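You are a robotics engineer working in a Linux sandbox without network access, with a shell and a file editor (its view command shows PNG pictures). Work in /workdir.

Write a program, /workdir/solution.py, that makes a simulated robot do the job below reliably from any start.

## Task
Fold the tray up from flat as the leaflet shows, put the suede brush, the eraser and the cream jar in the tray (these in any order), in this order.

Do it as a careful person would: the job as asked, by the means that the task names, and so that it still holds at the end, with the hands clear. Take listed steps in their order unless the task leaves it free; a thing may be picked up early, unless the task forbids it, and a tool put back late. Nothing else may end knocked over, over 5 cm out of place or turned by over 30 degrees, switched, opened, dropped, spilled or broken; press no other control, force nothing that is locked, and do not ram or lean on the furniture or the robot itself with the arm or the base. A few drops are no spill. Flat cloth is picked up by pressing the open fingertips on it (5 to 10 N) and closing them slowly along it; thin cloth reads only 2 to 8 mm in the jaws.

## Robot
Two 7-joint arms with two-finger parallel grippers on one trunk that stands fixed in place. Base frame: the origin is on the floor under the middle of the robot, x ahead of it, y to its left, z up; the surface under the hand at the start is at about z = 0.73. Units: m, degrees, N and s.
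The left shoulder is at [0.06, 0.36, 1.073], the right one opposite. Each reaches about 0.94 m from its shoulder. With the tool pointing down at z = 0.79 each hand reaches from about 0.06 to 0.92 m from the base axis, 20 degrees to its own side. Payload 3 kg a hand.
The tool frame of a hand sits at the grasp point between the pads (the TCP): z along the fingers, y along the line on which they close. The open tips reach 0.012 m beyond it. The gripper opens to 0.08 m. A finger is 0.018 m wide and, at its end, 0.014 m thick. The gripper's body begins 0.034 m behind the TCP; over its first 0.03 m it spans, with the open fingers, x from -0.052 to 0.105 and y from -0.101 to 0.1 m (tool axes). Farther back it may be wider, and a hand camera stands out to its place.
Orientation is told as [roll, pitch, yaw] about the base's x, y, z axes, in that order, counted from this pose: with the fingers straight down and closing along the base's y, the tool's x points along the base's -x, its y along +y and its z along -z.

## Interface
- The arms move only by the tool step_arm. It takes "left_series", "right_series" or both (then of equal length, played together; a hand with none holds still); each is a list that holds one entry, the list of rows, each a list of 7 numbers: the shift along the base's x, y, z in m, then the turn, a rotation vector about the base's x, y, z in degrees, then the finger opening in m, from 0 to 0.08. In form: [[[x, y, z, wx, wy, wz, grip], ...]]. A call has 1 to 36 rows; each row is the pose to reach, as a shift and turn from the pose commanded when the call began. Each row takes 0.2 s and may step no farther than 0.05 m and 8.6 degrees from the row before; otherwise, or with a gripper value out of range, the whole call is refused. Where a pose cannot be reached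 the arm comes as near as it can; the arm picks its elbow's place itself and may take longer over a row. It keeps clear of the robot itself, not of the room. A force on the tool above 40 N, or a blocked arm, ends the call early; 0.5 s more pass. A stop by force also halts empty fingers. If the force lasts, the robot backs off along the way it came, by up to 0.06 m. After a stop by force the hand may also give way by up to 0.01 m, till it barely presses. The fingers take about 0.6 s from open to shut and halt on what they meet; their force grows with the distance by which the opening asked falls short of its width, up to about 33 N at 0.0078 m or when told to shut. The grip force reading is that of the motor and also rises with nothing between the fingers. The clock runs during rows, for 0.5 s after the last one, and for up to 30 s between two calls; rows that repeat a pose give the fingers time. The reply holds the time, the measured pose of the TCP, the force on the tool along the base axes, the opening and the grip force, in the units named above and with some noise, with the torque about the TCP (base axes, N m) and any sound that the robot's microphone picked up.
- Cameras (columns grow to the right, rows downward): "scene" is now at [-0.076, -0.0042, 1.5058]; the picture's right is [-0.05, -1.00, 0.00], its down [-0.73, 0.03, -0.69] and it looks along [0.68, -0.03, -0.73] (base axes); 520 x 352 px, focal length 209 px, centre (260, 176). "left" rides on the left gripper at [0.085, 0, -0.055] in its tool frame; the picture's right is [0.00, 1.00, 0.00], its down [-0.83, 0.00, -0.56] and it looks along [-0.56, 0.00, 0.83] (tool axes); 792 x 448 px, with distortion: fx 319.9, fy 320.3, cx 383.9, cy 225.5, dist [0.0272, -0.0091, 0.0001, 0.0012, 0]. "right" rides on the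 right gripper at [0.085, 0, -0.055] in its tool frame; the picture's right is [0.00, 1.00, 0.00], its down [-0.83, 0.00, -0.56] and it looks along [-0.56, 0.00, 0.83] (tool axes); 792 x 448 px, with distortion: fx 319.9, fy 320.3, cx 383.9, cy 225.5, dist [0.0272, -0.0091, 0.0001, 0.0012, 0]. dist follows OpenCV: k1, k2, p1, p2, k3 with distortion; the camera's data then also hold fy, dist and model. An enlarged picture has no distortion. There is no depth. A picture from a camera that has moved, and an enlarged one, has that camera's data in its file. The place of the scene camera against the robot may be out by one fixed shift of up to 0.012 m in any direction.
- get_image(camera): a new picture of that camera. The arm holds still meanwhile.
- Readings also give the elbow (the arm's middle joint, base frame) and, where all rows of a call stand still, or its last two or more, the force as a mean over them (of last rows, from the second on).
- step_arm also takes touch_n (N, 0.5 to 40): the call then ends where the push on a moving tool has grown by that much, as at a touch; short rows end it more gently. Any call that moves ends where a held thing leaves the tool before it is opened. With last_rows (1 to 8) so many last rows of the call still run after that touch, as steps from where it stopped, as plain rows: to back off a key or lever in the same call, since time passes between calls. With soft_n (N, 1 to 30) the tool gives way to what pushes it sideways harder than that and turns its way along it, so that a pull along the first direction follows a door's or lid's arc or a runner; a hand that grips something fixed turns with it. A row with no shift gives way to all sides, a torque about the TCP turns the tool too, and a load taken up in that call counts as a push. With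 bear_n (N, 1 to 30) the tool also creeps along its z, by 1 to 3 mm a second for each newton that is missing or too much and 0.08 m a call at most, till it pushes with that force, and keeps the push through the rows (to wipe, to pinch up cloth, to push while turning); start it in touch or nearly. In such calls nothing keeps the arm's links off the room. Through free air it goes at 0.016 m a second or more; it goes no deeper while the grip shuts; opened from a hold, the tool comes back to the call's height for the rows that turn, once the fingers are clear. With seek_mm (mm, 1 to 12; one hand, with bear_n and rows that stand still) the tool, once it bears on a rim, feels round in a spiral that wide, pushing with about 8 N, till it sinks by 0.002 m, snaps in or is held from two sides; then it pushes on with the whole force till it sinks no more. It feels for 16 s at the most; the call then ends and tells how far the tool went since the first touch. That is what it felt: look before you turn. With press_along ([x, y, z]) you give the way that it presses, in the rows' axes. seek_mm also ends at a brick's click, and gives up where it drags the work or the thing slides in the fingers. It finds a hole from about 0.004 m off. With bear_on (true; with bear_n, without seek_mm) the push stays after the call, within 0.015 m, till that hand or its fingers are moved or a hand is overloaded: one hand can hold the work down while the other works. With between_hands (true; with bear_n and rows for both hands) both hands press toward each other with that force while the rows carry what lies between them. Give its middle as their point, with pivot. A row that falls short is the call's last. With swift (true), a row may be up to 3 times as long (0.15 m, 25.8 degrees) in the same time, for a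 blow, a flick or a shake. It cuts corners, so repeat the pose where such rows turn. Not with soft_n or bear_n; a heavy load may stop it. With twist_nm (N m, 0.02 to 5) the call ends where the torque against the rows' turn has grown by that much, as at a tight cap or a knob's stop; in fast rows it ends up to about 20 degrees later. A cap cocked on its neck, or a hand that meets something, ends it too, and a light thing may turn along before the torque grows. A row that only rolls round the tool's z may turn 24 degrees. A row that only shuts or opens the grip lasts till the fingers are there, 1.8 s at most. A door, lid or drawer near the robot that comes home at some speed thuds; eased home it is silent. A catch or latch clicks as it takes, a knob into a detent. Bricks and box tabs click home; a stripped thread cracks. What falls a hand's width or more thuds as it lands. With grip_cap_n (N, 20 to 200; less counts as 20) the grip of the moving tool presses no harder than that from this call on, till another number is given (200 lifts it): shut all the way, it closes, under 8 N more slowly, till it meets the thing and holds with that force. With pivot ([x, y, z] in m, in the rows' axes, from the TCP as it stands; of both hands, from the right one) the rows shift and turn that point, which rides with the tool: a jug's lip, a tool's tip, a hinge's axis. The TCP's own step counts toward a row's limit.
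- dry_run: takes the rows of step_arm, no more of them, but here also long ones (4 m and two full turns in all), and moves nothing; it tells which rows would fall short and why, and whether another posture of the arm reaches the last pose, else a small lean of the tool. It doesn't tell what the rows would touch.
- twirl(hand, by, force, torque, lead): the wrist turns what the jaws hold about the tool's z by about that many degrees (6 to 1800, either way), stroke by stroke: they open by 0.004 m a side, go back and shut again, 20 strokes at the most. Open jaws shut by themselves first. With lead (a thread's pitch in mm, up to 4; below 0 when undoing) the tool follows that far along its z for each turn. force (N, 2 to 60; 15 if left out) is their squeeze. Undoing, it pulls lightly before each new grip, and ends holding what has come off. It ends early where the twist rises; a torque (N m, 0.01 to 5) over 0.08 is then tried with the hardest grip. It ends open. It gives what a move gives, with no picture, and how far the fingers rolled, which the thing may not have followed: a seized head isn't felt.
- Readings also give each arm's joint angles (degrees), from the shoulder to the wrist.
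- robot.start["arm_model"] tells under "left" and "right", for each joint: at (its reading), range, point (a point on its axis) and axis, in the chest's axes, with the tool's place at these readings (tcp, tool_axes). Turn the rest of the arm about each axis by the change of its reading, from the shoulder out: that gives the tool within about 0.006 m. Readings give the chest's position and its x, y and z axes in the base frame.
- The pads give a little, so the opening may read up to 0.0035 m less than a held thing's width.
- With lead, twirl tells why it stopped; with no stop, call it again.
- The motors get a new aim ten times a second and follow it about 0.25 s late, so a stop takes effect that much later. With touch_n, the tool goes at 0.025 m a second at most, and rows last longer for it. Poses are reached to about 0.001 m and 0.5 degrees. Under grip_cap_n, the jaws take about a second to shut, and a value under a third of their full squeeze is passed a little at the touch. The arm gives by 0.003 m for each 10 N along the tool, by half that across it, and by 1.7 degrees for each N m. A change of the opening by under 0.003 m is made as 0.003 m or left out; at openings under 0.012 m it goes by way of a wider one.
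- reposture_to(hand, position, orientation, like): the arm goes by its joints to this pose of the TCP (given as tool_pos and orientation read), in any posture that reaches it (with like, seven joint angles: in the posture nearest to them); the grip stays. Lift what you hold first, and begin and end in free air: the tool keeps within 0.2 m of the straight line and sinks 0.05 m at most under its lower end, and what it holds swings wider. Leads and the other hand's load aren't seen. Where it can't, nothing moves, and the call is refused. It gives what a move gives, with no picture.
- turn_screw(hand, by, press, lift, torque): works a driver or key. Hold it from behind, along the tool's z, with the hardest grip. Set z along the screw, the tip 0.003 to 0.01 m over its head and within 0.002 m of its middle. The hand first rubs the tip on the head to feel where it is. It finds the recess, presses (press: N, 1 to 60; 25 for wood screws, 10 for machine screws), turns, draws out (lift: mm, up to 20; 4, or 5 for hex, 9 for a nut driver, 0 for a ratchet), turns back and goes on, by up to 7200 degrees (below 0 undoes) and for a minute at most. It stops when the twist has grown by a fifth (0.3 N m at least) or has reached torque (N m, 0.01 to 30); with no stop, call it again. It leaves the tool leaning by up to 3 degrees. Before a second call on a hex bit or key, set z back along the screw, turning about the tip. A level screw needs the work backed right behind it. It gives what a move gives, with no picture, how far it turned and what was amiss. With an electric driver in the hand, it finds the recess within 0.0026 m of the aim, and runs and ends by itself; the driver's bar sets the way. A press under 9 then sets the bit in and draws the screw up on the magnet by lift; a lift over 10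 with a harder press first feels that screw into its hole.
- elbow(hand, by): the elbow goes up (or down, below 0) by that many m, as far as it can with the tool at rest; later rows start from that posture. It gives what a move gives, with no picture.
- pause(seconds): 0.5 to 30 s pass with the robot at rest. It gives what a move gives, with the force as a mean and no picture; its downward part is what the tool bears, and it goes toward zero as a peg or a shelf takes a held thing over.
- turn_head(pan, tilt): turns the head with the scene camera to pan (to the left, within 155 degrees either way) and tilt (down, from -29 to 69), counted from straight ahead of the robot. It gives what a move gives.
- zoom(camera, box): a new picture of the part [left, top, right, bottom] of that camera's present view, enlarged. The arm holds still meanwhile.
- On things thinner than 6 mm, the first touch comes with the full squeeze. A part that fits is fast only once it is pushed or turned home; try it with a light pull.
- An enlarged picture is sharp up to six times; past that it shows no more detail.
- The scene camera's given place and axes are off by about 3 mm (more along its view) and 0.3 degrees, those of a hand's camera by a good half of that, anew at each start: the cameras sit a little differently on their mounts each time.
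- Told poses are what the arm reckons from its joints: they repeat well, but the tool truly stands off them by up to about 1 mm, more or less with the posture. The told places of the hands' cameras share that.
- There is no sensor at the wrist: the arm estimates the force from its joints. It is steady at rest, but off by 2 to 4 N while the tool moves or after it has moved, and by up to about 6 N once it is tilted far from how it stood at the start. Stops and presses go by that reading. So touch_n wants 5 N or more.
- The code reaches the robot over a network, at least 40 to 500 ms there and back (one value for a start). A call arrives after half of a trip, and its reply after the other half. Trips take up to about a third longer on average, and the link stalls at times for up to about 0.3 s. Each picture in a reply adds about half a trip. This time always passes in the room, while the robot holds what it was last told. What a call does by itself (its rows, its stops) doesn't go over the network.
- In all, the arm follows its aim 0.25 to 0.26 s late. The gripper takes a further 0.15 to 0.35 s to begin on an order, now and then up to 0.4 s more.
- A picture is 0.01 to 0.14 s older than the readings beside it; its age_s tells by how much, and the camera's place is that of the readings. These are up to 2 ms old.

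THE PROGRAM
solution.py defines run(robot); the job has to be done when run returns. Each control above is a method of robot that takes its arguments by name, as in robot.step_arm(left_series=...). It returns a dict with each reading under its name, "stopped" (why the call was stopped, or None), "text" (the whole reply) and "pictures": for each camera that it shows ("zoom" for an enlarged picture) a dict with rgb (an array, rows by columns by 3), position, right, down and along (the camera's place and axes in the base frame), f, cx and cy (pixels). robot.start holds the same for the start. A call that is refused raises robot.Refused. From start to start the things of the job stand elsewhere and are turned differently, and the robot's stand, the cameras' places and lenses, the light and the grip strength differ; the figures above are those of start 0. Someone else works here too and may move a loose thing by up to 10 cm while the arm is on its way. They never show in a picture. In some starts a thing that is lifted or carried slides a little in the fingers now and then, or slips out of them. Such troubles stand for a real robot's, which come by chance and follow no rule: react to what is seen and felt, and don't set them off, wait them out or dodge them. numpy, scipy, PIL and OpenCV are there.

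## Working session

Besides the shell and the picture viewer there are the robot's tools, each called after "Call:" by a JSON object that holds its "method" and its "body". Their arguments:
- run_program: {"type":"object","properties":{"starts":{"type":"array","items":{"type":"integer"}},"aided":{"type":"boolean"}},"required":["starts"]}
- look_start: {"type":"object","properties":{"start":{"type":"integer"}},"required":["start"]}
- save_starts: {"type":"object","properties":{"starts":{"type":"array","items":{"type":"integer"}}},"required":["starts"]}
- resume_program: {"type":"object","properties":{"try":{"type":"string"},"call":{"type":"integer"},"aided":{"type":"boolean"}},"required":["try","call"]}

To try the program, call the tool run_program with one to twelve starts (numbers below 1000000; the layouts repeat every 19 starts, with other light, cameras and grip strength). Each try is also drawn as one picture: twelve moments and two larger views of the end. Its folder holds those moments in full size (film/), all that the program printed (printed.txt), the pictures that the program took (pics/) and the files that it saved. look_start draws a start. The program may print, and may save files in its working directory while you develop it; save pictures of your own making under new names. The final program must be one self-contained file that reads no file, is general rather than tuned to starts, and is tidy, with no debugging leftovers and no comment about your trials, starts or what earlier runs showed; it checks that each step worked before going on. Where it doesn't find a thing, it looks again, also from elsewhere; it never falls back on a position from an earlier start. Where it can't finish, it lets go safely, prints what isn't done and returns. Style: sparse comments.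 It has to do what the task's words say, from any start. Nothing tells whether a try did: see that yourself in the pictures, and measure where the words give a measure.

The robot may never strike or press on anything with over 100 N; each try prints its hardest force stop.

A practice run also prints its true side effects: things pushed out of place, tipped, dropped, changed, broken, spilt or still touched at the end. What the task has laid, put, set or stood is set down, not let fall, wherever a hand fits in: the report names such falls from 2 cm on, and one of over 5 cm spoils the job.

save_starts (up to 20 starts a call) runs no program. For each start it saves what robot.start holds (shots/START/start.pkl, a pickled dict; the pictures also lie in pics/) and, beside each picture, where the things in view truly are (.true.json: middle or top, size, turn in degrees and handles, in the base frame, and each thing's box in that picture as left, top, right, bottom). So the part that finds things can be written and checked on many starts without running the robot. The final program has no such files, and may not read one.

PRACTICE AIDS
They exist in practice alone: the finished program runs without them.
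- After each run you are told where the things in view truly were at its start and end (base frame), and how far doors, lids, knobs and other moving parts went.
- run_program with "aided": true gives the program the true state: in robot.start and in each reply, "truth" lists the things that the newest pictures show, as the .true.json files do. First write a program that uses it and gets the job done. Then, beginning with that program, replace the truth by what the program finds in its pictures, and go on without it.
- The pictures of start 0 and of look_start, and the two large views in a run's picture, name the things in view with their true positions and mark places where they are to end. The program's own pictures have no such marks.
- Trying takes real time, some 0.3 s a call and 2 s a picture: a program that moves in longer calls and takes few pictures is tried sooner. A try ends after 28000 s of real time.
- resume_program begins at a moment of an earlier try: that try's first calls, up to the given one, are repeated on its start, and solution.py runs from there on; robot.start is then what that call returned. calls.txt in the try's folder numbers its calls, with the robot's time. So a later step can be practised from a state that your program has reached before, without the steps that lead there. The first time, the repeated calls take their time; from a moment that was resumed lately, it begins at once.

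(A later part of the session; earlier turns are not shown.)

```bash
cd /workdir && cat src/g_job.py src/h_run.py
```

```text
def across(start, goal):
    """A straight way on which the wrist turns through the middle of its range."""
    turns = heading(start.R), heading(goal.R)
    middle = Pose((start.p + goal.p) / 2, rot(np.mean(turns) * Z) @ DOWN, goal.grip)
    return [middle, goal] if np.ptp(turns) > 150 else [goal]


class Job:
    """The steps of the job. Each one looks first, so it can be begun again after trouble."""

    def __init__(self, robot):
        self.arms = Arms(robot)
        self.room = self.tray = self.holder = self.wood = self.load = None
        self.seen = {}
        self.walls = {1: 0.0, -1: 0.0}
        self.closed = set()

    def go(self, hand, *poses, **options):
        self.arms.move({hand: [self.tray.place(pose) for pose in poses]}, **options)

    def parked(self, hand):
        side = SIDE[hand]
        return touch((0.47, side * max(side * self.tray.origin[1] + 0.32, 0.0), TABLE + 0.25), tool(-X), OPEN)

    def travel(self, **goals):
        """Up out of the way first, then straight to poses in the base frame."""
        ways = {}
        for hand, goal in goals.items():
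            aim = self.arms.aim[hand]
            high = level(aim, max(aim.p[2], TABLE + 0.14))
            ways[hand] = [high, *across(high, level(goal, max(goal.p[2], TABLE + 0.12))), goal]
        self.arms.move(ways)

    def let_go(self):
        """Both hands free and clear of the work, the one that holds the tray last."""
        if self.load:
            self.arms.sync('right')
            if self.arms.pose('right').grip > 0.01:
                self.arms.lower('right', level(self.arms.aim['right'], TABLE + TIP + 0.017))
            self.release()
        for hand in sorted(SHOULDER, key=lambda name: name == self.holder):
            self.arms.sync(hand)
            if self.arms.aim[hand].p[2] < TABLE + 0.13:
                if self.arms.aim[hand].grip < 0.035:
                    self.arms.grip(hand, 0.035)
                self.arms.rise(hand, 0.15)
        self.holder = None

    def survey(self):
        for x in (0.56, 0.48, 0.62):
            pictures = []
            for pitch in (-5, -34):
                self.travel(**{hand: eye((x, side * 0.22, TABLE + 0.42), pitch) for hand, side in SIDE.items()})
                pictures += [self.arms.picture(hand) for hand in SHOULDER]
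            try:
                self.room = Room(pictures)
            except Trouble:
                continue
            finds = [find_tray(cam, Frame(0.6, cam['position'][1]), self.walls, self.closed, 0.3, 90) for cam in pictures]
            self.tray, evidence = max(finds, key=lambda find: find[1])
            if evidence > 0.1:
                self.wood = table_colour(pictures[1])
                return
        raise Trouble('the table or the tray is not in view')

    def look(self, hand, **others):
        """Finds the tray anew from above and returns the picture."""
        aside = 0.09 if len(self.closed) < 2 or self.holder else 0.0
        views = [(0.25, aside, 0.05, 15), (0.36, aside, 0.2, 45), (0.25, aside, 0.05, 15), (0.3, 0.16, 0.2, 45), (0.25, 0.05, 0.1, 25)]
        for height, aside, radius, turn in views:
            self.travel(**{hand: self.tray.place(view_pose(SIDE[hand], height, aside))}, **others)
            cam = self.arms.picture(hand)
            frame, evidence = find_tray(cam, self.tray, self.walls, self.closed, radius, turn)
            if evidence > 0.05:
                near, self.tray = frame.off(self.tray) < 0.05, frame
                if near and radius < 0.2:
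                    return cam
        raise Trouble('the tray is not in view')

    def glance(self, hand, walls):
        """Follows a small shift of the tray, from where the hand is."""
        frame, evidence = find_tray(self.arms.picture(hand), self.tray, walls, self.closed, 0.016, 9)
        if evidence > 0.04:
            self.tray = frame
        return evidence > 0.04

    def inspect(self, hand):
        """Looks with the other hand parked, and reads off the long walls' angles."""
        other = HANDS[-SIDE[hand]]
        cam = self.look(hand, **{other: self.parked(other)})
        for sx in self.walls:
            self.walls[sx] = best_angle(cam, self.tray, lambda angle: rim(sx, angle), steps(30, 120, 0.5)) or 0.0

    def bring_to_edge(self):
        """Drags the blank till its near wall overhangs the table."""
        blank = np.vstack([outline(HALF_W, -BLANK_L, BLANK_L), outline(HALF_W + WALL, -0.177, 0.177)])
        poses = {hand: [hook_pose(sx, angle) for angle in (0, 150)] + [floor_pose(-sx, 0, 0.004)] for sx, hand in HANDS.items()}
        poses['left'].append(drag_pose(0.003))
        goal = self.room.spot(self.tray, [0.07], [0], blank, poses)
        for _ in range(7):
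            x, y, _ = goal.local(self.tray.origin)
            if abs(x) < 0.011 and abs(y) < 0.02 and abs(goal.yaw - self.tray.yaw) < 4:
                return
            self.travel(left=self.tray.place(drag_pose(0.05)))
            if self.glance('left', self.walls):
                self.go('left', drag_pose(0.008))
                self.go('left', drag_pose(0.002), step=0.002)
                self.arms.press('left', 10)
                held = self.tray.relative(self.arms.aim['left'])
                way = self.room.way(self.tray, self.tray.toward(goal, 1.08), blank)
                self.arms.move({'left': [frame.place(held) for frame in way]},
                               step=0.004, turn=1.5, bear_n=10, press_along=[0, 0, -1])
                self.arms.rise('left', 0.05)
                self.tray = goal
            self.inspect('left')
        raise Trouble("the blank does not come to the table's edge")

    def calibrate(self, hand):
        """A camera sits a little off its told place; two looks with the hand turned between them tell how far."""
        other, view = HANDS[-SIDE[hand]], view_pose(0)
        stands, finds = [self.tray.moved(turn=turn * SIDE[hand]) for turn in (70, 0)], []
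        for stand in stands:
            self.travel(**{hand: stand.place(view), other: self.parked(other)})
            finds.append(find_tray(self.arms.picture(hand), self.tray, self.walls, self.closed, 0.03, 6))
        error = np.linalg.solve((stands[0].R - stands[1].R)[:2, :2], (finds[0][0].origin - finds[1][0].origin)[:2])
        if min(evidence for _, evidence in finds) < 0.08 or np.linalg.norm(error) > 0.01:
            raise Trouble('the tray has moved')
        self.arms.camera_shift[hand] -= np.append(error, 0) @ view.R

    def prepare(self):
        self.inspect('left')
        self.bring_to_edge()
        self.calibrate('right')
        self.calibrate('left')

    def hook_far_wall(self):
        """The right hand tips the blank over the table's edge, so that the left gets a finger under the far side."""
        ready = hook_pose(1, 0)
        far, *near = self.room.edge.local(self.tray.point([(0.13, 0.085, 0), (-0.12, -0.11, 0), (-0.12, -0.015, 0)]))[:, 0]
        down = CARD + 0.036 * min(near) / far
        self.travel(left=self.tray.place(shift(ready, (0.02, 0, 0.06))), right=self.tray.place(floor_pose(1, -0.117, 0.03)))
        self.go('right', floor_pose(1, -0.117, 0.008))
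        self.go('right', floor_pose(1, -0.117, down), step=0.003)
        self.go('left', shift(ready, (0.02, 0, 0.024)), shift(ready, (-0.002, 0, 0.024)), step=0.01)
        self.go('right', floor_pose(1, -0.117, 0.014), step=0.004)
        self.go('right', floor_pose(1, -0.11, 0.04), floor_pose(1, -0.005, 0.04))

    def bend_wall(self, sx, extra):
        hook, holder = HANDS[sx], HANDS[-sx]
        start = self.walls[sx] - 15 if self.walls[sx] > 35 else 0
        spot = -0.005 if sx > 0 else 0.003
        if start == 0 and sx > 0:
            self.hook_far_wall()
            start = 30
            ready = []
        else:
            ready = [shift(hook_pose(sx, start), (sx * out, 0, 0 if start else -0.006)) for out in (0.025, 0)]
            self.travel(**{hook: self.tray.place(shift(ready[0], 0.03 * Z)), holder: self.tray.place(floor_pose(sx, spot, 0.018))})
        self.go(holder, floor_pose(sx, spot, 0.003), step=0.003)
        self.arms.press(holder, 20, bear_on=True)
        self.holder = holder
        self.go(hook, *ready, step=0.01)
        for a, b in ((start, 90), (92, 130)):
            self.go(hook, *[hook_pose(sx, angle) for angle in steps(a, b, 2)], step=0.008)
            self.glance(hook, {**self.walls, sx: 45})
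        self.go(hook, *[hook_pose(sx, angle) for angle in steps(132, 150, 2)], step=0.008)
        for angle in steps(153, 174, 3):
            tip = self.arms.pose(hook)
            if (tip.p + TIP * tip.R[:, 2])[2] - TABLE < 0.0235 - extra or self.arms.push(hook) > 25:
                break
            self.go(hook, *[hook_pose(sx, angle)] * 2)
        # A crease keeps about six tenths of the bend that it was held at.
        self.arms.wait(7)
        self.go(hook, *[hook_pose(sx, angle) for angle in (135, 120, 105, 90, 80)], step=0.01)
        self.let_go()

    def long_wall(self, sx):
        self.inspect(HANDS[sx])
        for extra in (0, 0.002, 0.004, 0.004):
            if self.walls[sx] >= 85:
                return
            depth = self.room.edge.local(self.tray.point((0, -0.085, 0)))[0]
            if self.walls[sx] <= 35 and (sx > 0 or not 0.04 < depth < 0.095):
                self.bring_to_edge()
            self.bend_wall(sx, extra if self.walls[sx] > 35 else 0)
            self.walls[sx] = 45
            self.inspect(HANDS[sx])
        if self.walls[sx] < 78:
            raise Trouble('a long wall does not stay up')

    def shape(self):
        return outline(HALF_W + 0.01, *[sy * (HALF_L if sy in self.closed else BLANK_L) for sy in (-1, 1)])

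    def hold(self, sy, poses):
        """The other hand takes the near wall and brings the tray to where the hand on side sy has room for poses."""
        worker, holder = HANDS[sy], HANDS[-sy]
        if self.holder != holder:
            self.let_go()
            self.look(worker, **{holder: self.tray.place(pinch_pose(sy, 0.13, 0.05))})
            self.go(holder, pinch_pose(sy, 0.09, 0.05), pinch_pose(sy, grip=0.05), step=0.02)
            self.holder = holder
            self.arms.grip(holder, 0.0)
        goal = self.room.spot(self.tray, steps(0.105, 0.225, 0.02), steps(-20, 20, 10), self.shape(),
                              {worker: poses + [view_pose(sy)], holder: [pinch_pose(sy)]})
        if goal.off(self.tray) > 0.015:
            self.travel(**{worker: self.tray.place(view_pose(sy))})
            held = level(self.tray.relative(self.arms.pose(holder)), pinch_pose(sy).p[2])._replace(grip=0.0)
            lifted = [self.tray.toward(goal, t).place(shift(held, 0.004 * Z)) for t in steps(0, 1, goal.off(self.tray) ** -1 * 0.01)]
            along = [self.tray.toward(goal, t).place(view_pose(sy)) for t in np.linspace(0, 1, len(lifted))]
            self.arms.sync(holder)
            self.arms.move({holder: lifted + [goal.place(held)], worker: along})
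            self.tray = goal
        self.arms.press(holder, 8, bear_on=True)
        cam = self.look(worker)
        slip = abs(self.tray.local(self.arms.pose(holder).p) - pinch_pose(sy).p)
        if slip[0] > 0.008 or slip[1] > 0.015:
            raise Trouble('the tray has slipped')
        return cam

    def ears(self, sy):
        hand = HANDS[sy]
        cam = self.hold(sy, [ear_pose(sx, sy, angle, 0.012) for sx in (1, -1) for angle in (-35, 40, 90)])
        for attempt in range(4):
            angles = {sx: best_angle(cam, self.tray, lambda angle: ear_top(sx, sy, self.walls[sx], angle), steps(-60, 130, 1)) for sx in (1, -1)}
            todo = [sx for sx, angle in angles.items() if angle is None or angle < 70]
            if not todo:
                return
            if attempt == 3:
                raise Trouble('an ear does not stay in')
            for sx in todo:
                start = -40 if angles[sx] is None else min(angles[sx], -20)
                self.travel(**{hand: self.tray.place(ear_pose(sx, sy, start, 0.014))})
                sweep = [angle for angle in (-20, 0, 20, 40, 60, 75, 90) if angle > start]
                for angles_ in (sweep, (105, 120, 130), (140, 152, 152)):
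                    self.go(hand, *[ear_pose(sx, sy, angle) for angle in angles_], step=0.01)
                self.arms.wait(8)
                self.go(hand, *[ear_pose(sx, sy, angle) for angle in (140, 130, 120, 105, 90, 75)], step=0.015)
            cam = self.look(hand)

    def hook_flap(self, sy):
        """The holding hand tilts the tray, so that the other gets a finger under the end flap."""
        hand, ready = HANDS[sy], curl_pose(sy, 0)
        self.travel(**{hand: self.tray.place(shift(ready, (0, sy * 0.02, 0.024)))})
        held = self.tray.relative(self.arms.aim[self.holder])
        pivot, turn = -sy * HALF_L * Y, rot(7 * sy * X)
        self.go(self.holder, Pose(pivot + turn @ (held.p - pivot) + 0.003 * Z, turn @ held.R, 0.0), step=0.004, turn=1)
        self.go(hand, shift(ready, (0, -sy * 0.002, 0.024)), step=0.008)
        self.go(self.holder, shift(held, 0.002 * Z), step=0.004, turn=1)
        self.arms.press(self.holder, 8, bear_on=True)

    def end_wall(self, sy):
        hand = HANDS[sy]
        self.hold(sy, [shift(curl_pose(sy, 0), (0, sy * 0.02, 0.024)), curl_pose(sy, 170), squeeze_pose(sy, 0.029)])
        self.hook_flap(sy)
        self.go(hand, *[curl_pose(sy, angle) for angle in steps(20, 190, 5)], step=0.008)
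        self.arms.wait(4)
        self.go(hand, *[curl_pose(sy, angle) for angle in steps(180, 90, 15)], step=0.02)
        self.look(hand)
        self.travel(**{hand: self.tray.place(shift(roll_pose(sy, 90), sy * 0.015 * Y))})
        self.go(hand, *[roll_pose(sy, angle) for angle in steps(90, 238, 2.5)], step=0.008)
        self.arms.clicks = 0
        for _ in range(3):
            for grip in (0.029, 0.025, 0.021, 0.017, 0.013, 0.01, 0.007):
                self.go(hand, *[squeeze_pose(sy, grip)] * 2)
            for down in (0.003, 0.006, 0.009, 0.012, 0.014):
                self.go(hand, *[shift(squeeze_pose(sy, 0.007), -down * Z)] * 2)
                if self.arms.clicks >= 2 or self.arms.push(hand) > 25:
                    break
            if self.arms.clicks:
                break
            self.arms.grip(hand, 0.025)
        self.arms.grip(hand, 0.03)
        if self.arms.clicks:
            for z in (0.018, 0.014, 0.011, 0.008, 0.005):
                self.go(hand, *[palm_pose(sy, z)] * 2, step=0.002)
                if self.arms.push(hand) > 24:
                    break
        self.arms.rise(hand, 0.14)
        if self.arms.clicks < 2:
            raise Trouble('the tabs did not click home')
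        self.closed.add(sy)

    def fetch_tray(self):
        """Brings the tray to where the right hand can fill it."""
        self.hold(-1, [touch((x, 0.04, 0.09), DOWN, OPEN) for x in (-0.04, 0.07)])
        self.let_go()

    def note_items(self, cam):
        """Looks for all the things in a picture of the right hand's camera; returns the names of those found."""
        colour, leaflet = colours(cam) - self.wood, self.room.crowding(self.room.leaflet, 0.01)

        def allowed(p):
            return self.room.edge.local(p)[0] > 0 and leaflet(p[None]) < 0.03

        finds = {name: find_item(cam, colour, name, allowed) for name in ITEMS}
        finds = {name: find for name, find in finds.items() if find}
        self.seen.update(finds)
        return set(finds)

    def in_tray(self, name):
        return name in self.seen and np.all(abs(self.tray.local(footprint(name, self.seen[name].frame))[:, :2]) < INSIDE + 0.002)

    def look_down(self, p, height):
        """Takes a picture from as nearly straight above p as the right arm can."""
        leaflet = self.room.crowding(self.room.leaflet)
        inward = np.append(SHOULDER['right'] - p[:2], 0) / np.linalg.norm(SHOULDER['right'] - p[:2])
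        views = [(back, Frame(*(p + back * inward)[:2], turn).place(eye(height * Z, -28)))
                 for back in (0, 0.03, 0.06, 0.1) for turn in steps(-120, 120, 30)]
        _, pose = min(views, key=lambda view: 0.03 * view[0] + awkward('right', view[1]) + leaflet(hand_points(view[1])))
        self.travel(right=pose, left=self.parked('left'))
        return self.note_items(self.arms.picture('right'))

    def seek(self, name):
        """Finds a thing and looks at it from straight above."""
        places = [(0.66, -0.22), (0.62, 0.0), (0.6, -0.42), (0.8, -0.25), (0.5, -0.15), (0.6, 0.25)]
        for _ in range(12):
            if name in self.seen:
                was = self.seen.pop(name).frame.origin
                if name in self.look_down(was, 0.25) and np.linalg.norm(self.seen[name].frame.origin - was) < 0.03:
                    return self.seen[name]
            elif places:
                self.look_down(np.array([*places.pop(0), TABLE]), 0.38)
        raise Trouble('the %s is not in view' % name)

    def choose_grasp(self, name):
        """The best grasp on a thing, in its own frame and as if it stood on the table."""
        item, (frame, base) = ITEMS[name], self.seen[name]
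        others = {other: sighting for other, sighting in self.seen.items() if other != name}
        leaflet = self.room.crowding(self.room.leaflet)
        turns = steps(0, 345, 15) if name == 'cream jar' else (0, 180)
        reach = (item.length - item.width) / 2

        def cost(grasp):
            pose = frame.place(shift(grasp, base * Z))
            points = hand_points(pose)
            room = min(gap_to_items(points, others), gap(points, self.tray, INSIDE + 0.01, RIM))
            plain = 0.05 * np.linalg.norm((grasp.p + TIP * grasp.R[:, 2])[:2]) + 0.02 * np.linalg.norm(grasp.R[:2, 2])
            return max(0.0, 0.006 - room) + leaflet(points) + awkward('right', pose) + plain

        grasps = [touch((x, 0, item.hold), rot(turn * Z) @ tool(-X, pitch), item.width + spare)
                  for x in np.unique(np.linspace(-reach, reach, 7)) for turn in turns for pitch in (0, -8, 8, -16, 16)
                  for spare in (0.026, 0.014)]
        return min(grasps, key=cost)

    def choose_slot(self, name, grasp):
        """The hand's pose, in the tray's frame, that sets a thing down clear of the walls and of the others."""
        item = ITEMS[name]
        others = {other: sighting for other, sighting in self.seen.items() if other != name and self.in_tray(other)}
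        along = (grasp.p + TIP * grasp.R[:, 2])[0] * np.sign(-grasp.R[0, 0])
        upright = touch((along, 0, RIM - 0.044), DOWN, item.width + 0.008)
        x0, y0, turn0 = item.slot

        def cost(slot):
            frame = Frame(*self.tray.point((*slot[:2], 0))[:2], self.tray.yaw + slot[2])
            pose, foot = frame.place(upright), footprint(name, frame)
            points = hand_points(pose)
            low = self.tray.local(points[points[:, 2] < TABLE + RIM])
            room = min(gap_to_items(np.vstack([points, foot]), others), (INSIDE - abs(low[:, :2])).min(),
                       (INSIDE - abs(self.tray.local(foot)[:, :2])).min() - 0.008)
            usual = 0.02 * np.hypot(slot[0] - x0, slot[1] - y0) + 0.001 * abs(sind(slot[2] - turn0))
            return max(0.0, 0.004 - room) + usual + awkward('right', pose)

        x, y, turn = min([(x0 + dx, y0 + dy, turn) for dx in steps(-0.07, 0.07, 0.005) for dy in steps(-0.12, 0.12, 0.005)
                          for turn in (0, 90, -90) if abs(x0 + dx) < 0.04 and abs(y0 + dy) < 0.07], key=cost)
        return shift(Frame(x, y, turn).place(upright), -TABLE * Z)

    def release(self):
        self.load = None
        self.arms.sync('right')
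        self.arms.grip('right', min(OPEN, self.arms.pose('right').grip + 0.011))
        self.arms.rise('right', 0.12)

    def pick(self, name):
        item = ITEMS[name]
        for _ in range(3):
            frame, base = self.seek(name)
            grasp = self.choose_grasp(name)
            pose = frame.place(shift(grasp, base * Z))
            self.travel(right=shift(pose, 0.07 * Z))
            seen = dict(self.seen)
            if name in self.note_items(self.arms.picture('right')) and \
                    np.linalg.norm(self.seen[name].frame.origin - frame.origin) < 0.015:
                self.seen = seen
                break
        else:
            raise Trouble('the %s does not stay where it was seen' % name)
        self.arms.move({'right': [shift(pose, 0.045 * Z)]})
        if self.arms.lower('right', pose) > item.height - item.hold - 0.005:
            raise Trouble('the fingers have met something on the way to the %s' % name)
        self.arms.grip('right', 0.0, grip_cap_n=25)
        self.load = name
        if not 0.6 * item.width < self.arms.pose('right').grip < item.width + 0.008:
            raise Trouble('the %s is not between the fingers' % name)
        return grasp

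    def put(self, name):
        if self.in_tray(name):
            return
        grasp = self.pick(name)
        slot = self.choose_slot(name, grasp)._replace(grip=0.0)
        del self.seen[name]
        clear = RIM + 0.012 + ITEMS[name].hold + TIP + ITEMS[name].length / 2 * np.linalg.norm(grasp.R[:2, 2])
        lifted, over = level(self.arms.aim['right'], TABLE + clear), self.tray.place(level(slot, clear))
        self.arms.move({'right': [lifted]}, step=0.02, holding=True)
        self.arms.move({'right': across(lifted, over)}, step=0.03, holding=True)
        if self.arms.lower('right', self.tray.place(slot), holding=True) > 0.025:
            self.arms.move({'right': [over, *across(over, lifted)]}, step=0.03, holding=True)
            raise Trouble('the %s has met something on the way into the tray' % name)
        self.release()
        self.check()
        if not self.in_tray(name):
            raise Trouble('the %s is not in the tray' % name)

    def check(self):
        """Looks at the tray and at what lies in it."""
        cam = self.look('right', left=self.parked('left'))
        self.seen = {name: sighting for name, sighting in self.seen.items() if not self.in_tray(name)}
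        self.note_items(cam)


def attempt(job, step, *args):
    """Does a step, with fresh starts after trouble; returns the last trouble if it does not work."""
    for _ in range(4):
        try:
            return step(*args)
        except (Trouble, job.arms.robot.Refused) as trouble:
            reason = str(trouble)
        for _ in range(2):
            try:
                job.let_go()
                break
            except (Trouble, job.arms.robot.Refused):
                continue
    return reason


def run(robot):
    job = Job(robot)
    plan = [('finding the tray', job.survey), ('laying it ready', job.prepare),
            ('the far long wall', job.long_wall, 1), ('the near long wall', job.long_wall, -1),
            ('the right ears', job.ears, -1), ('the left ears', job.ears, 1),
            ('the left end wall', job.end_wall, 1), ('the right end wall', job.end_wall, -1),
            ('setting the tray ready', job.fetch_tray), *[('the ' + name, job.put, name) for name in ITEMS]]
    for n, (_, step, *args) in enumerate(plan):
        reason = attempt(job, step, *args)
        if reason:
            print('Not done: %s (%s).' % (', '.join(name for name, *_ in plan[n:]), reason))
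            return
    job.let_go()
```

```bash
cd /workdir && cat dev/hook.py dev/lib.py dev/sheet.py dev/last.sh; ls dev; ls runs 2>/dev/null | tail -5; ls
```

```text
# ---- dev overlay ----
import pickle as _pk, traceback as _tb, time as _time
_S = dict(n=0, T={}, job=None, pics=[], t=0, verbose=0)
def log(*a):
    with open('log.txt', 'a') as f: print(*a, file=f)
def _true():
    t = _S['T'].get('tray')
    return Frame(*t['centre'][:2], wrap(t['yaw'] - 90)) if t else None
def _angles():
    T = _S['T']; t = T.get('tray')
    if not t: return ''
    swap = {'l': 'r', 'r': 'l', 'f': 'b', 'b': 'f'} if sind(t['yaw']) > 0 else {}
    out = {}
    for n, v in T.items():
        if 'now' in v and abs(v['now']) > 2.5:
            k = ''.join(swap.get(w[0], w[0]) if w in ('left', 'right', 'front', 'back') else w[0] for w in n.split()[1:])
            out[k] = v['now']
    return ' '.join('%s=%.0f' % kv for kv in sorted(out.items()))
class _Robot:
    def __init__(s, r):
        s.r = r; s.start = r.start; s.Refused = r.Refused; s.note(r.start)
    def note(s, r):
        for t in r.get('truth') or []: _S['T'][t['name']] = t
        _S['t'] = r.get('time', _S['t'])
    def __getattr__(s, name):
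        def call(**kw):
            r = getattr(s.r, name)(**kw); _S['n'] += 1; s.note(r)
            if r.get('stopped'): log('  #%d STOP' % _S['n'], r['stopped'][:110])
            for l in r['text'].split('\n'):
                if 'out of reach' in l or 'heard' in l: log('  #%d' % _S['n'], l[:200])
            if name in ('get_image', 'zoom'):
                for c in r['pictures'].values():
                    c['n'] = _S['n']
                    _S['pics'].append(dict(n=_S['n'], cam={k: v for k, v in c.items() if k != 'rgb'}, truth=r.get('truth')))
            return r
        return call
def _wrap(owner, name, after=None, before=None):
    f = getattr(owner, name) if not isinstance(owner, dict) else owner[name]
    def g(*a, **k):
        if before: before(*a, **k)
        r = f(*a, **k)
        if after: after(r, *a, **k)
        return r
    if isinstance(owner, dict): owner[name] = g
    else: setattr(owner, name, g)
def _fmt(f): return '(%.3f %.3f %.1f)' % (*f.origin[:2], f.yaw)
def _found(r, cam, near, walls, closed, radius, turn):
    t = _true(); f, q = r
    if _S['pics']: _S['pics'][-1].update(near=(*near.origin[:2], near.yaw), walls=dict(walls), closed=set(closed), radius=radius, turn=turn)
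    err = ' err %s %.1f' % (np.round(t.local(f.origin)[:2] * 1000).astype(int), f.yaw - t.yaw) if t else ''
    log('  #%d find r%.2f %s q%.3f%s | %s' % (cam.get('n', 0), radius, _fmt(f), q, err, _angles()))
_wrap(globals(), 'find_tray', _found)
_fl = []
_wrap(globals(), 'flutes', lambda r, *a: _fl.append(r))
_wrap(globals(), 'best_angle', lambda r, *a: log('     angle', r, 'amp %.3f med %.3f' % (max(_fl), np.median(_fl))), lambda *a: _fl.clear())
_wrap(Room, 'spot', lambda r, s, *a: log('  spot', _fmt(r), 'edge', _fmt(s.edge)))
def _moved(r, s, ways, *a, **k):
    if _S['verbose'] and _S['job'].tray:
        t = _true() or _S['job'].tray
        log('    #%d' % _S['n'], *['%s%s F%s w%.0f' % (h[0], np.round(t.local(s.pose(h).p + TIP * s.pose(h).R[:, 2]) * 1000).astype(int), np.round(s.reading[h + '_wrist_force']).astype(int), s.pose(h).grip * 1000) for h in ways], '|', _angles(), _fmt(t))
_wrap(Arms, 'move', _moved)
_wrap(Arms, 'wait', lambda r, s, t: log('    #%d dwelt' % _S['n'], _angles()))
_wrap(Job, '__init__', lambda r, s, *a: _S.update(job=s))
_wrap(Job, 'calibrate', lambda r, s, h: log('  calib', h, np.round(s.arms.camera_shift[h] * 1000, 1)))
def _item(r, cam, colour, name, allowed):
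    t = _S['T'].get(name)
    if r:
        f = Frame(*t['centre'][:2], t['yaw']) if t else r.frame
        log('  #%d %s %s base %.2f err %s %.0f' % (cam.get('n', 0), name, _fmt(r.frame), r.base, np.round(f.local(r.frame.origin)[:2] * 1000).astype(int), wrap(r.frame.yaw - f.yaw)), t and (t['centre'][2], t.get('tilt')))
_wrap(globals(), 'find_item', _item)
_wrap(Job, 'choose_grasp', lambda r, s, n: log('  grasp', np.round(r.p, 3), 'heading %.0f' % heading(r.R), 'tilt %.0f' % np.degrees(np.arccos(-r.R[2, 2])), r.grip))
_wrap(Job, 'choose_slot', lambda r, s, *a: log('  slot', np.round(r.p, 3), 'heading %.0f' % heading(r.R)))
def items_only(robot):
    job = Job(robot); job.walls = {1: 90, -1: 90}; job.closed = {1, -1}
    job.survey()
    log(attempt(job, job.fetch_tray))
    for name in ITEMS: log(attempt(job, job.put, name))
class _Done(Exception): pass
def _step(name):
    f = getattr(Job, name)
    def g(s, *a):
        log('#%d t=%.0f == %s %s' % (_S['n'], _S['t'], name, a))
        if (name, *a) == STOP_AT: raise _Done
        _S['verbose'] = name in VERBOSE
        try: return f(s, *a)
        except Exception as e:
            log('  #%d TROUBLE' % _S['n'], repr(e)[:160], '|', _angles())
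            if STRICT: raise _Done
            raise
    setattr(Job, name, g)
for _n in ('survey', 'prepare', 'long_wall', 'ears', 'end_wall', 'fetch_tray', 'put', 'check'):
    if hasattr(Job, _n): _step(_n)
STOP_AT = None; VERBOSE = (); STRICT = False; MAIN = run
def run(robot):
    t0 = _time.process_time()
    try: MAIN(_Robot(robot))
    except _Done: pass
    except Exception: log(_tb.format_exc())
    log('#%d t=%.0f cpu=%.0f END' % (_S['n'], _S['t'], _time.process_time() - t0), _angles())
    _pk.dump(_S['pics'], open('pics.pkl', 'wb'))
    if _S['job'] and _S['job'].room: np.save('height.npy', _S['job'].room.height.astype(np.float16))
import cv2,numpy as np,json
def load(path):
    d=json.load(open(path.replace('.png','.json')))
    d['rgb']=cv2.imread(path)[:,:,::-1].copy()
    for k in ('position','right','down','along'): d[k]=np.array(d[k],float)
    return d
def project(c,P):
    Q=np.asarray(P,float)-c['position']
    z=Q@c['along']; x=Q@c['right']/z; y=Q@c['down']/z
    if 'dist' in c and c['dist'] is not None:
        k1,k2,p1,p2,k3=c['dist']; r2=x*x+y*y; s=1+k1*r2+k2*r2**2+k3*r2**3
        x,y=x*s+2*p1*x*y+p2*(r2+2*x*x), y*s+p1*(r2+2*y*y)+2*p2*x*y
    return np.stack([c['f']*x+c['cx'],c.get('fy',c['f'])*y+c['cy']],-1)
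def ortho(c,cen,yaw,w,h,res,z):
    u=(np.arange(int(w/res))+.5)*res-w/2; v=h/2-(np.arange(int(h/res))+.5)*res
    U,V=np.meshgrid(u,v); a=np.radians(yaw)
    P=np.stack([cen[0]+U*np.cos(a)-V*np.sin(a),cen[1]+U*np.sin(a)+V*np.cos(a),np.full_like(U,z)],-1)
    px=project(c,P).astype(np.float32)
    return cv2.remap(c['rgb'],px[...,0],px[...,1],cv2.INTER_CUBIC)
import sys,glob,cv2,numpy as np,os
# usage: sheet.py [run] cols width [indices...]
a=sys.argv[1:]
d=sorted(glob.glob('runs/*/'))[-1] if a[0]=='-' else glob.glob('runs/'+a[0]+'*/')[0]
cols=int(a[1]); w=int(a[2])
fs=sorted(glob.glob(d+'pics/*.png'))
fs=[f for f in fs if not os.path.basename(f).startswith('000')]
if len(a)>3:
    if ':' in a[3]: fs=fs[slice(*[int(x) if x else None for x in a[3].split(':')])]
    else: fs=[fs[int(i)] for i in a[3:]]
ims=[]
for f in fs:
    im=cv2.imread(f); h=int(w*0.62); s=min(w/im.shape[1],h/im.shape[0])
    im=cv2.resize(im,None,fx=s,fy=s,interpolation=cv2.INTER_AREA); o=np.zeros((h,w,3),np.uint8); o[:im.shape[0],:im.shape[1]]=im[:h,:w]
    o=(255*(o/255.)**0.75).astype(np.uint8)
    cv2.putText(o,os.path.basename(f)[:-4],(3,14),0,0.45,(0,255,255),1); ims.append(o)
while len(ims)%cols: ims.append(ims[0]*0)
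cv2.imwrite('dev/t.png',np.vstack([np.hstack(ims[i:i+cols]) for i in range(0,len(ims),cols)]))
print(d,len(fs))
d=$(ls -d runs/*/ | tail -1); echo $d; cat $(find $d -name log.txt)
b2.py
base.py
e1.py
e2.py
e3.py
e4.py
e5.py
e6.py
hook.py
last.sh
lay.py
lib.py
m0.png
m1.png
m2.png
m3.png
maps.py
mj.py
mk.sh
mont.py
p1.py
p2.py
p3.py
sheet.py
t.png
t2.png
v1.py
v2.py
v3.py
v4.py
x1.py
035_start0
036_start0
037_start0
038_start0
039_start0
dev
pics
runs
shots
solution.py
src
start0
```

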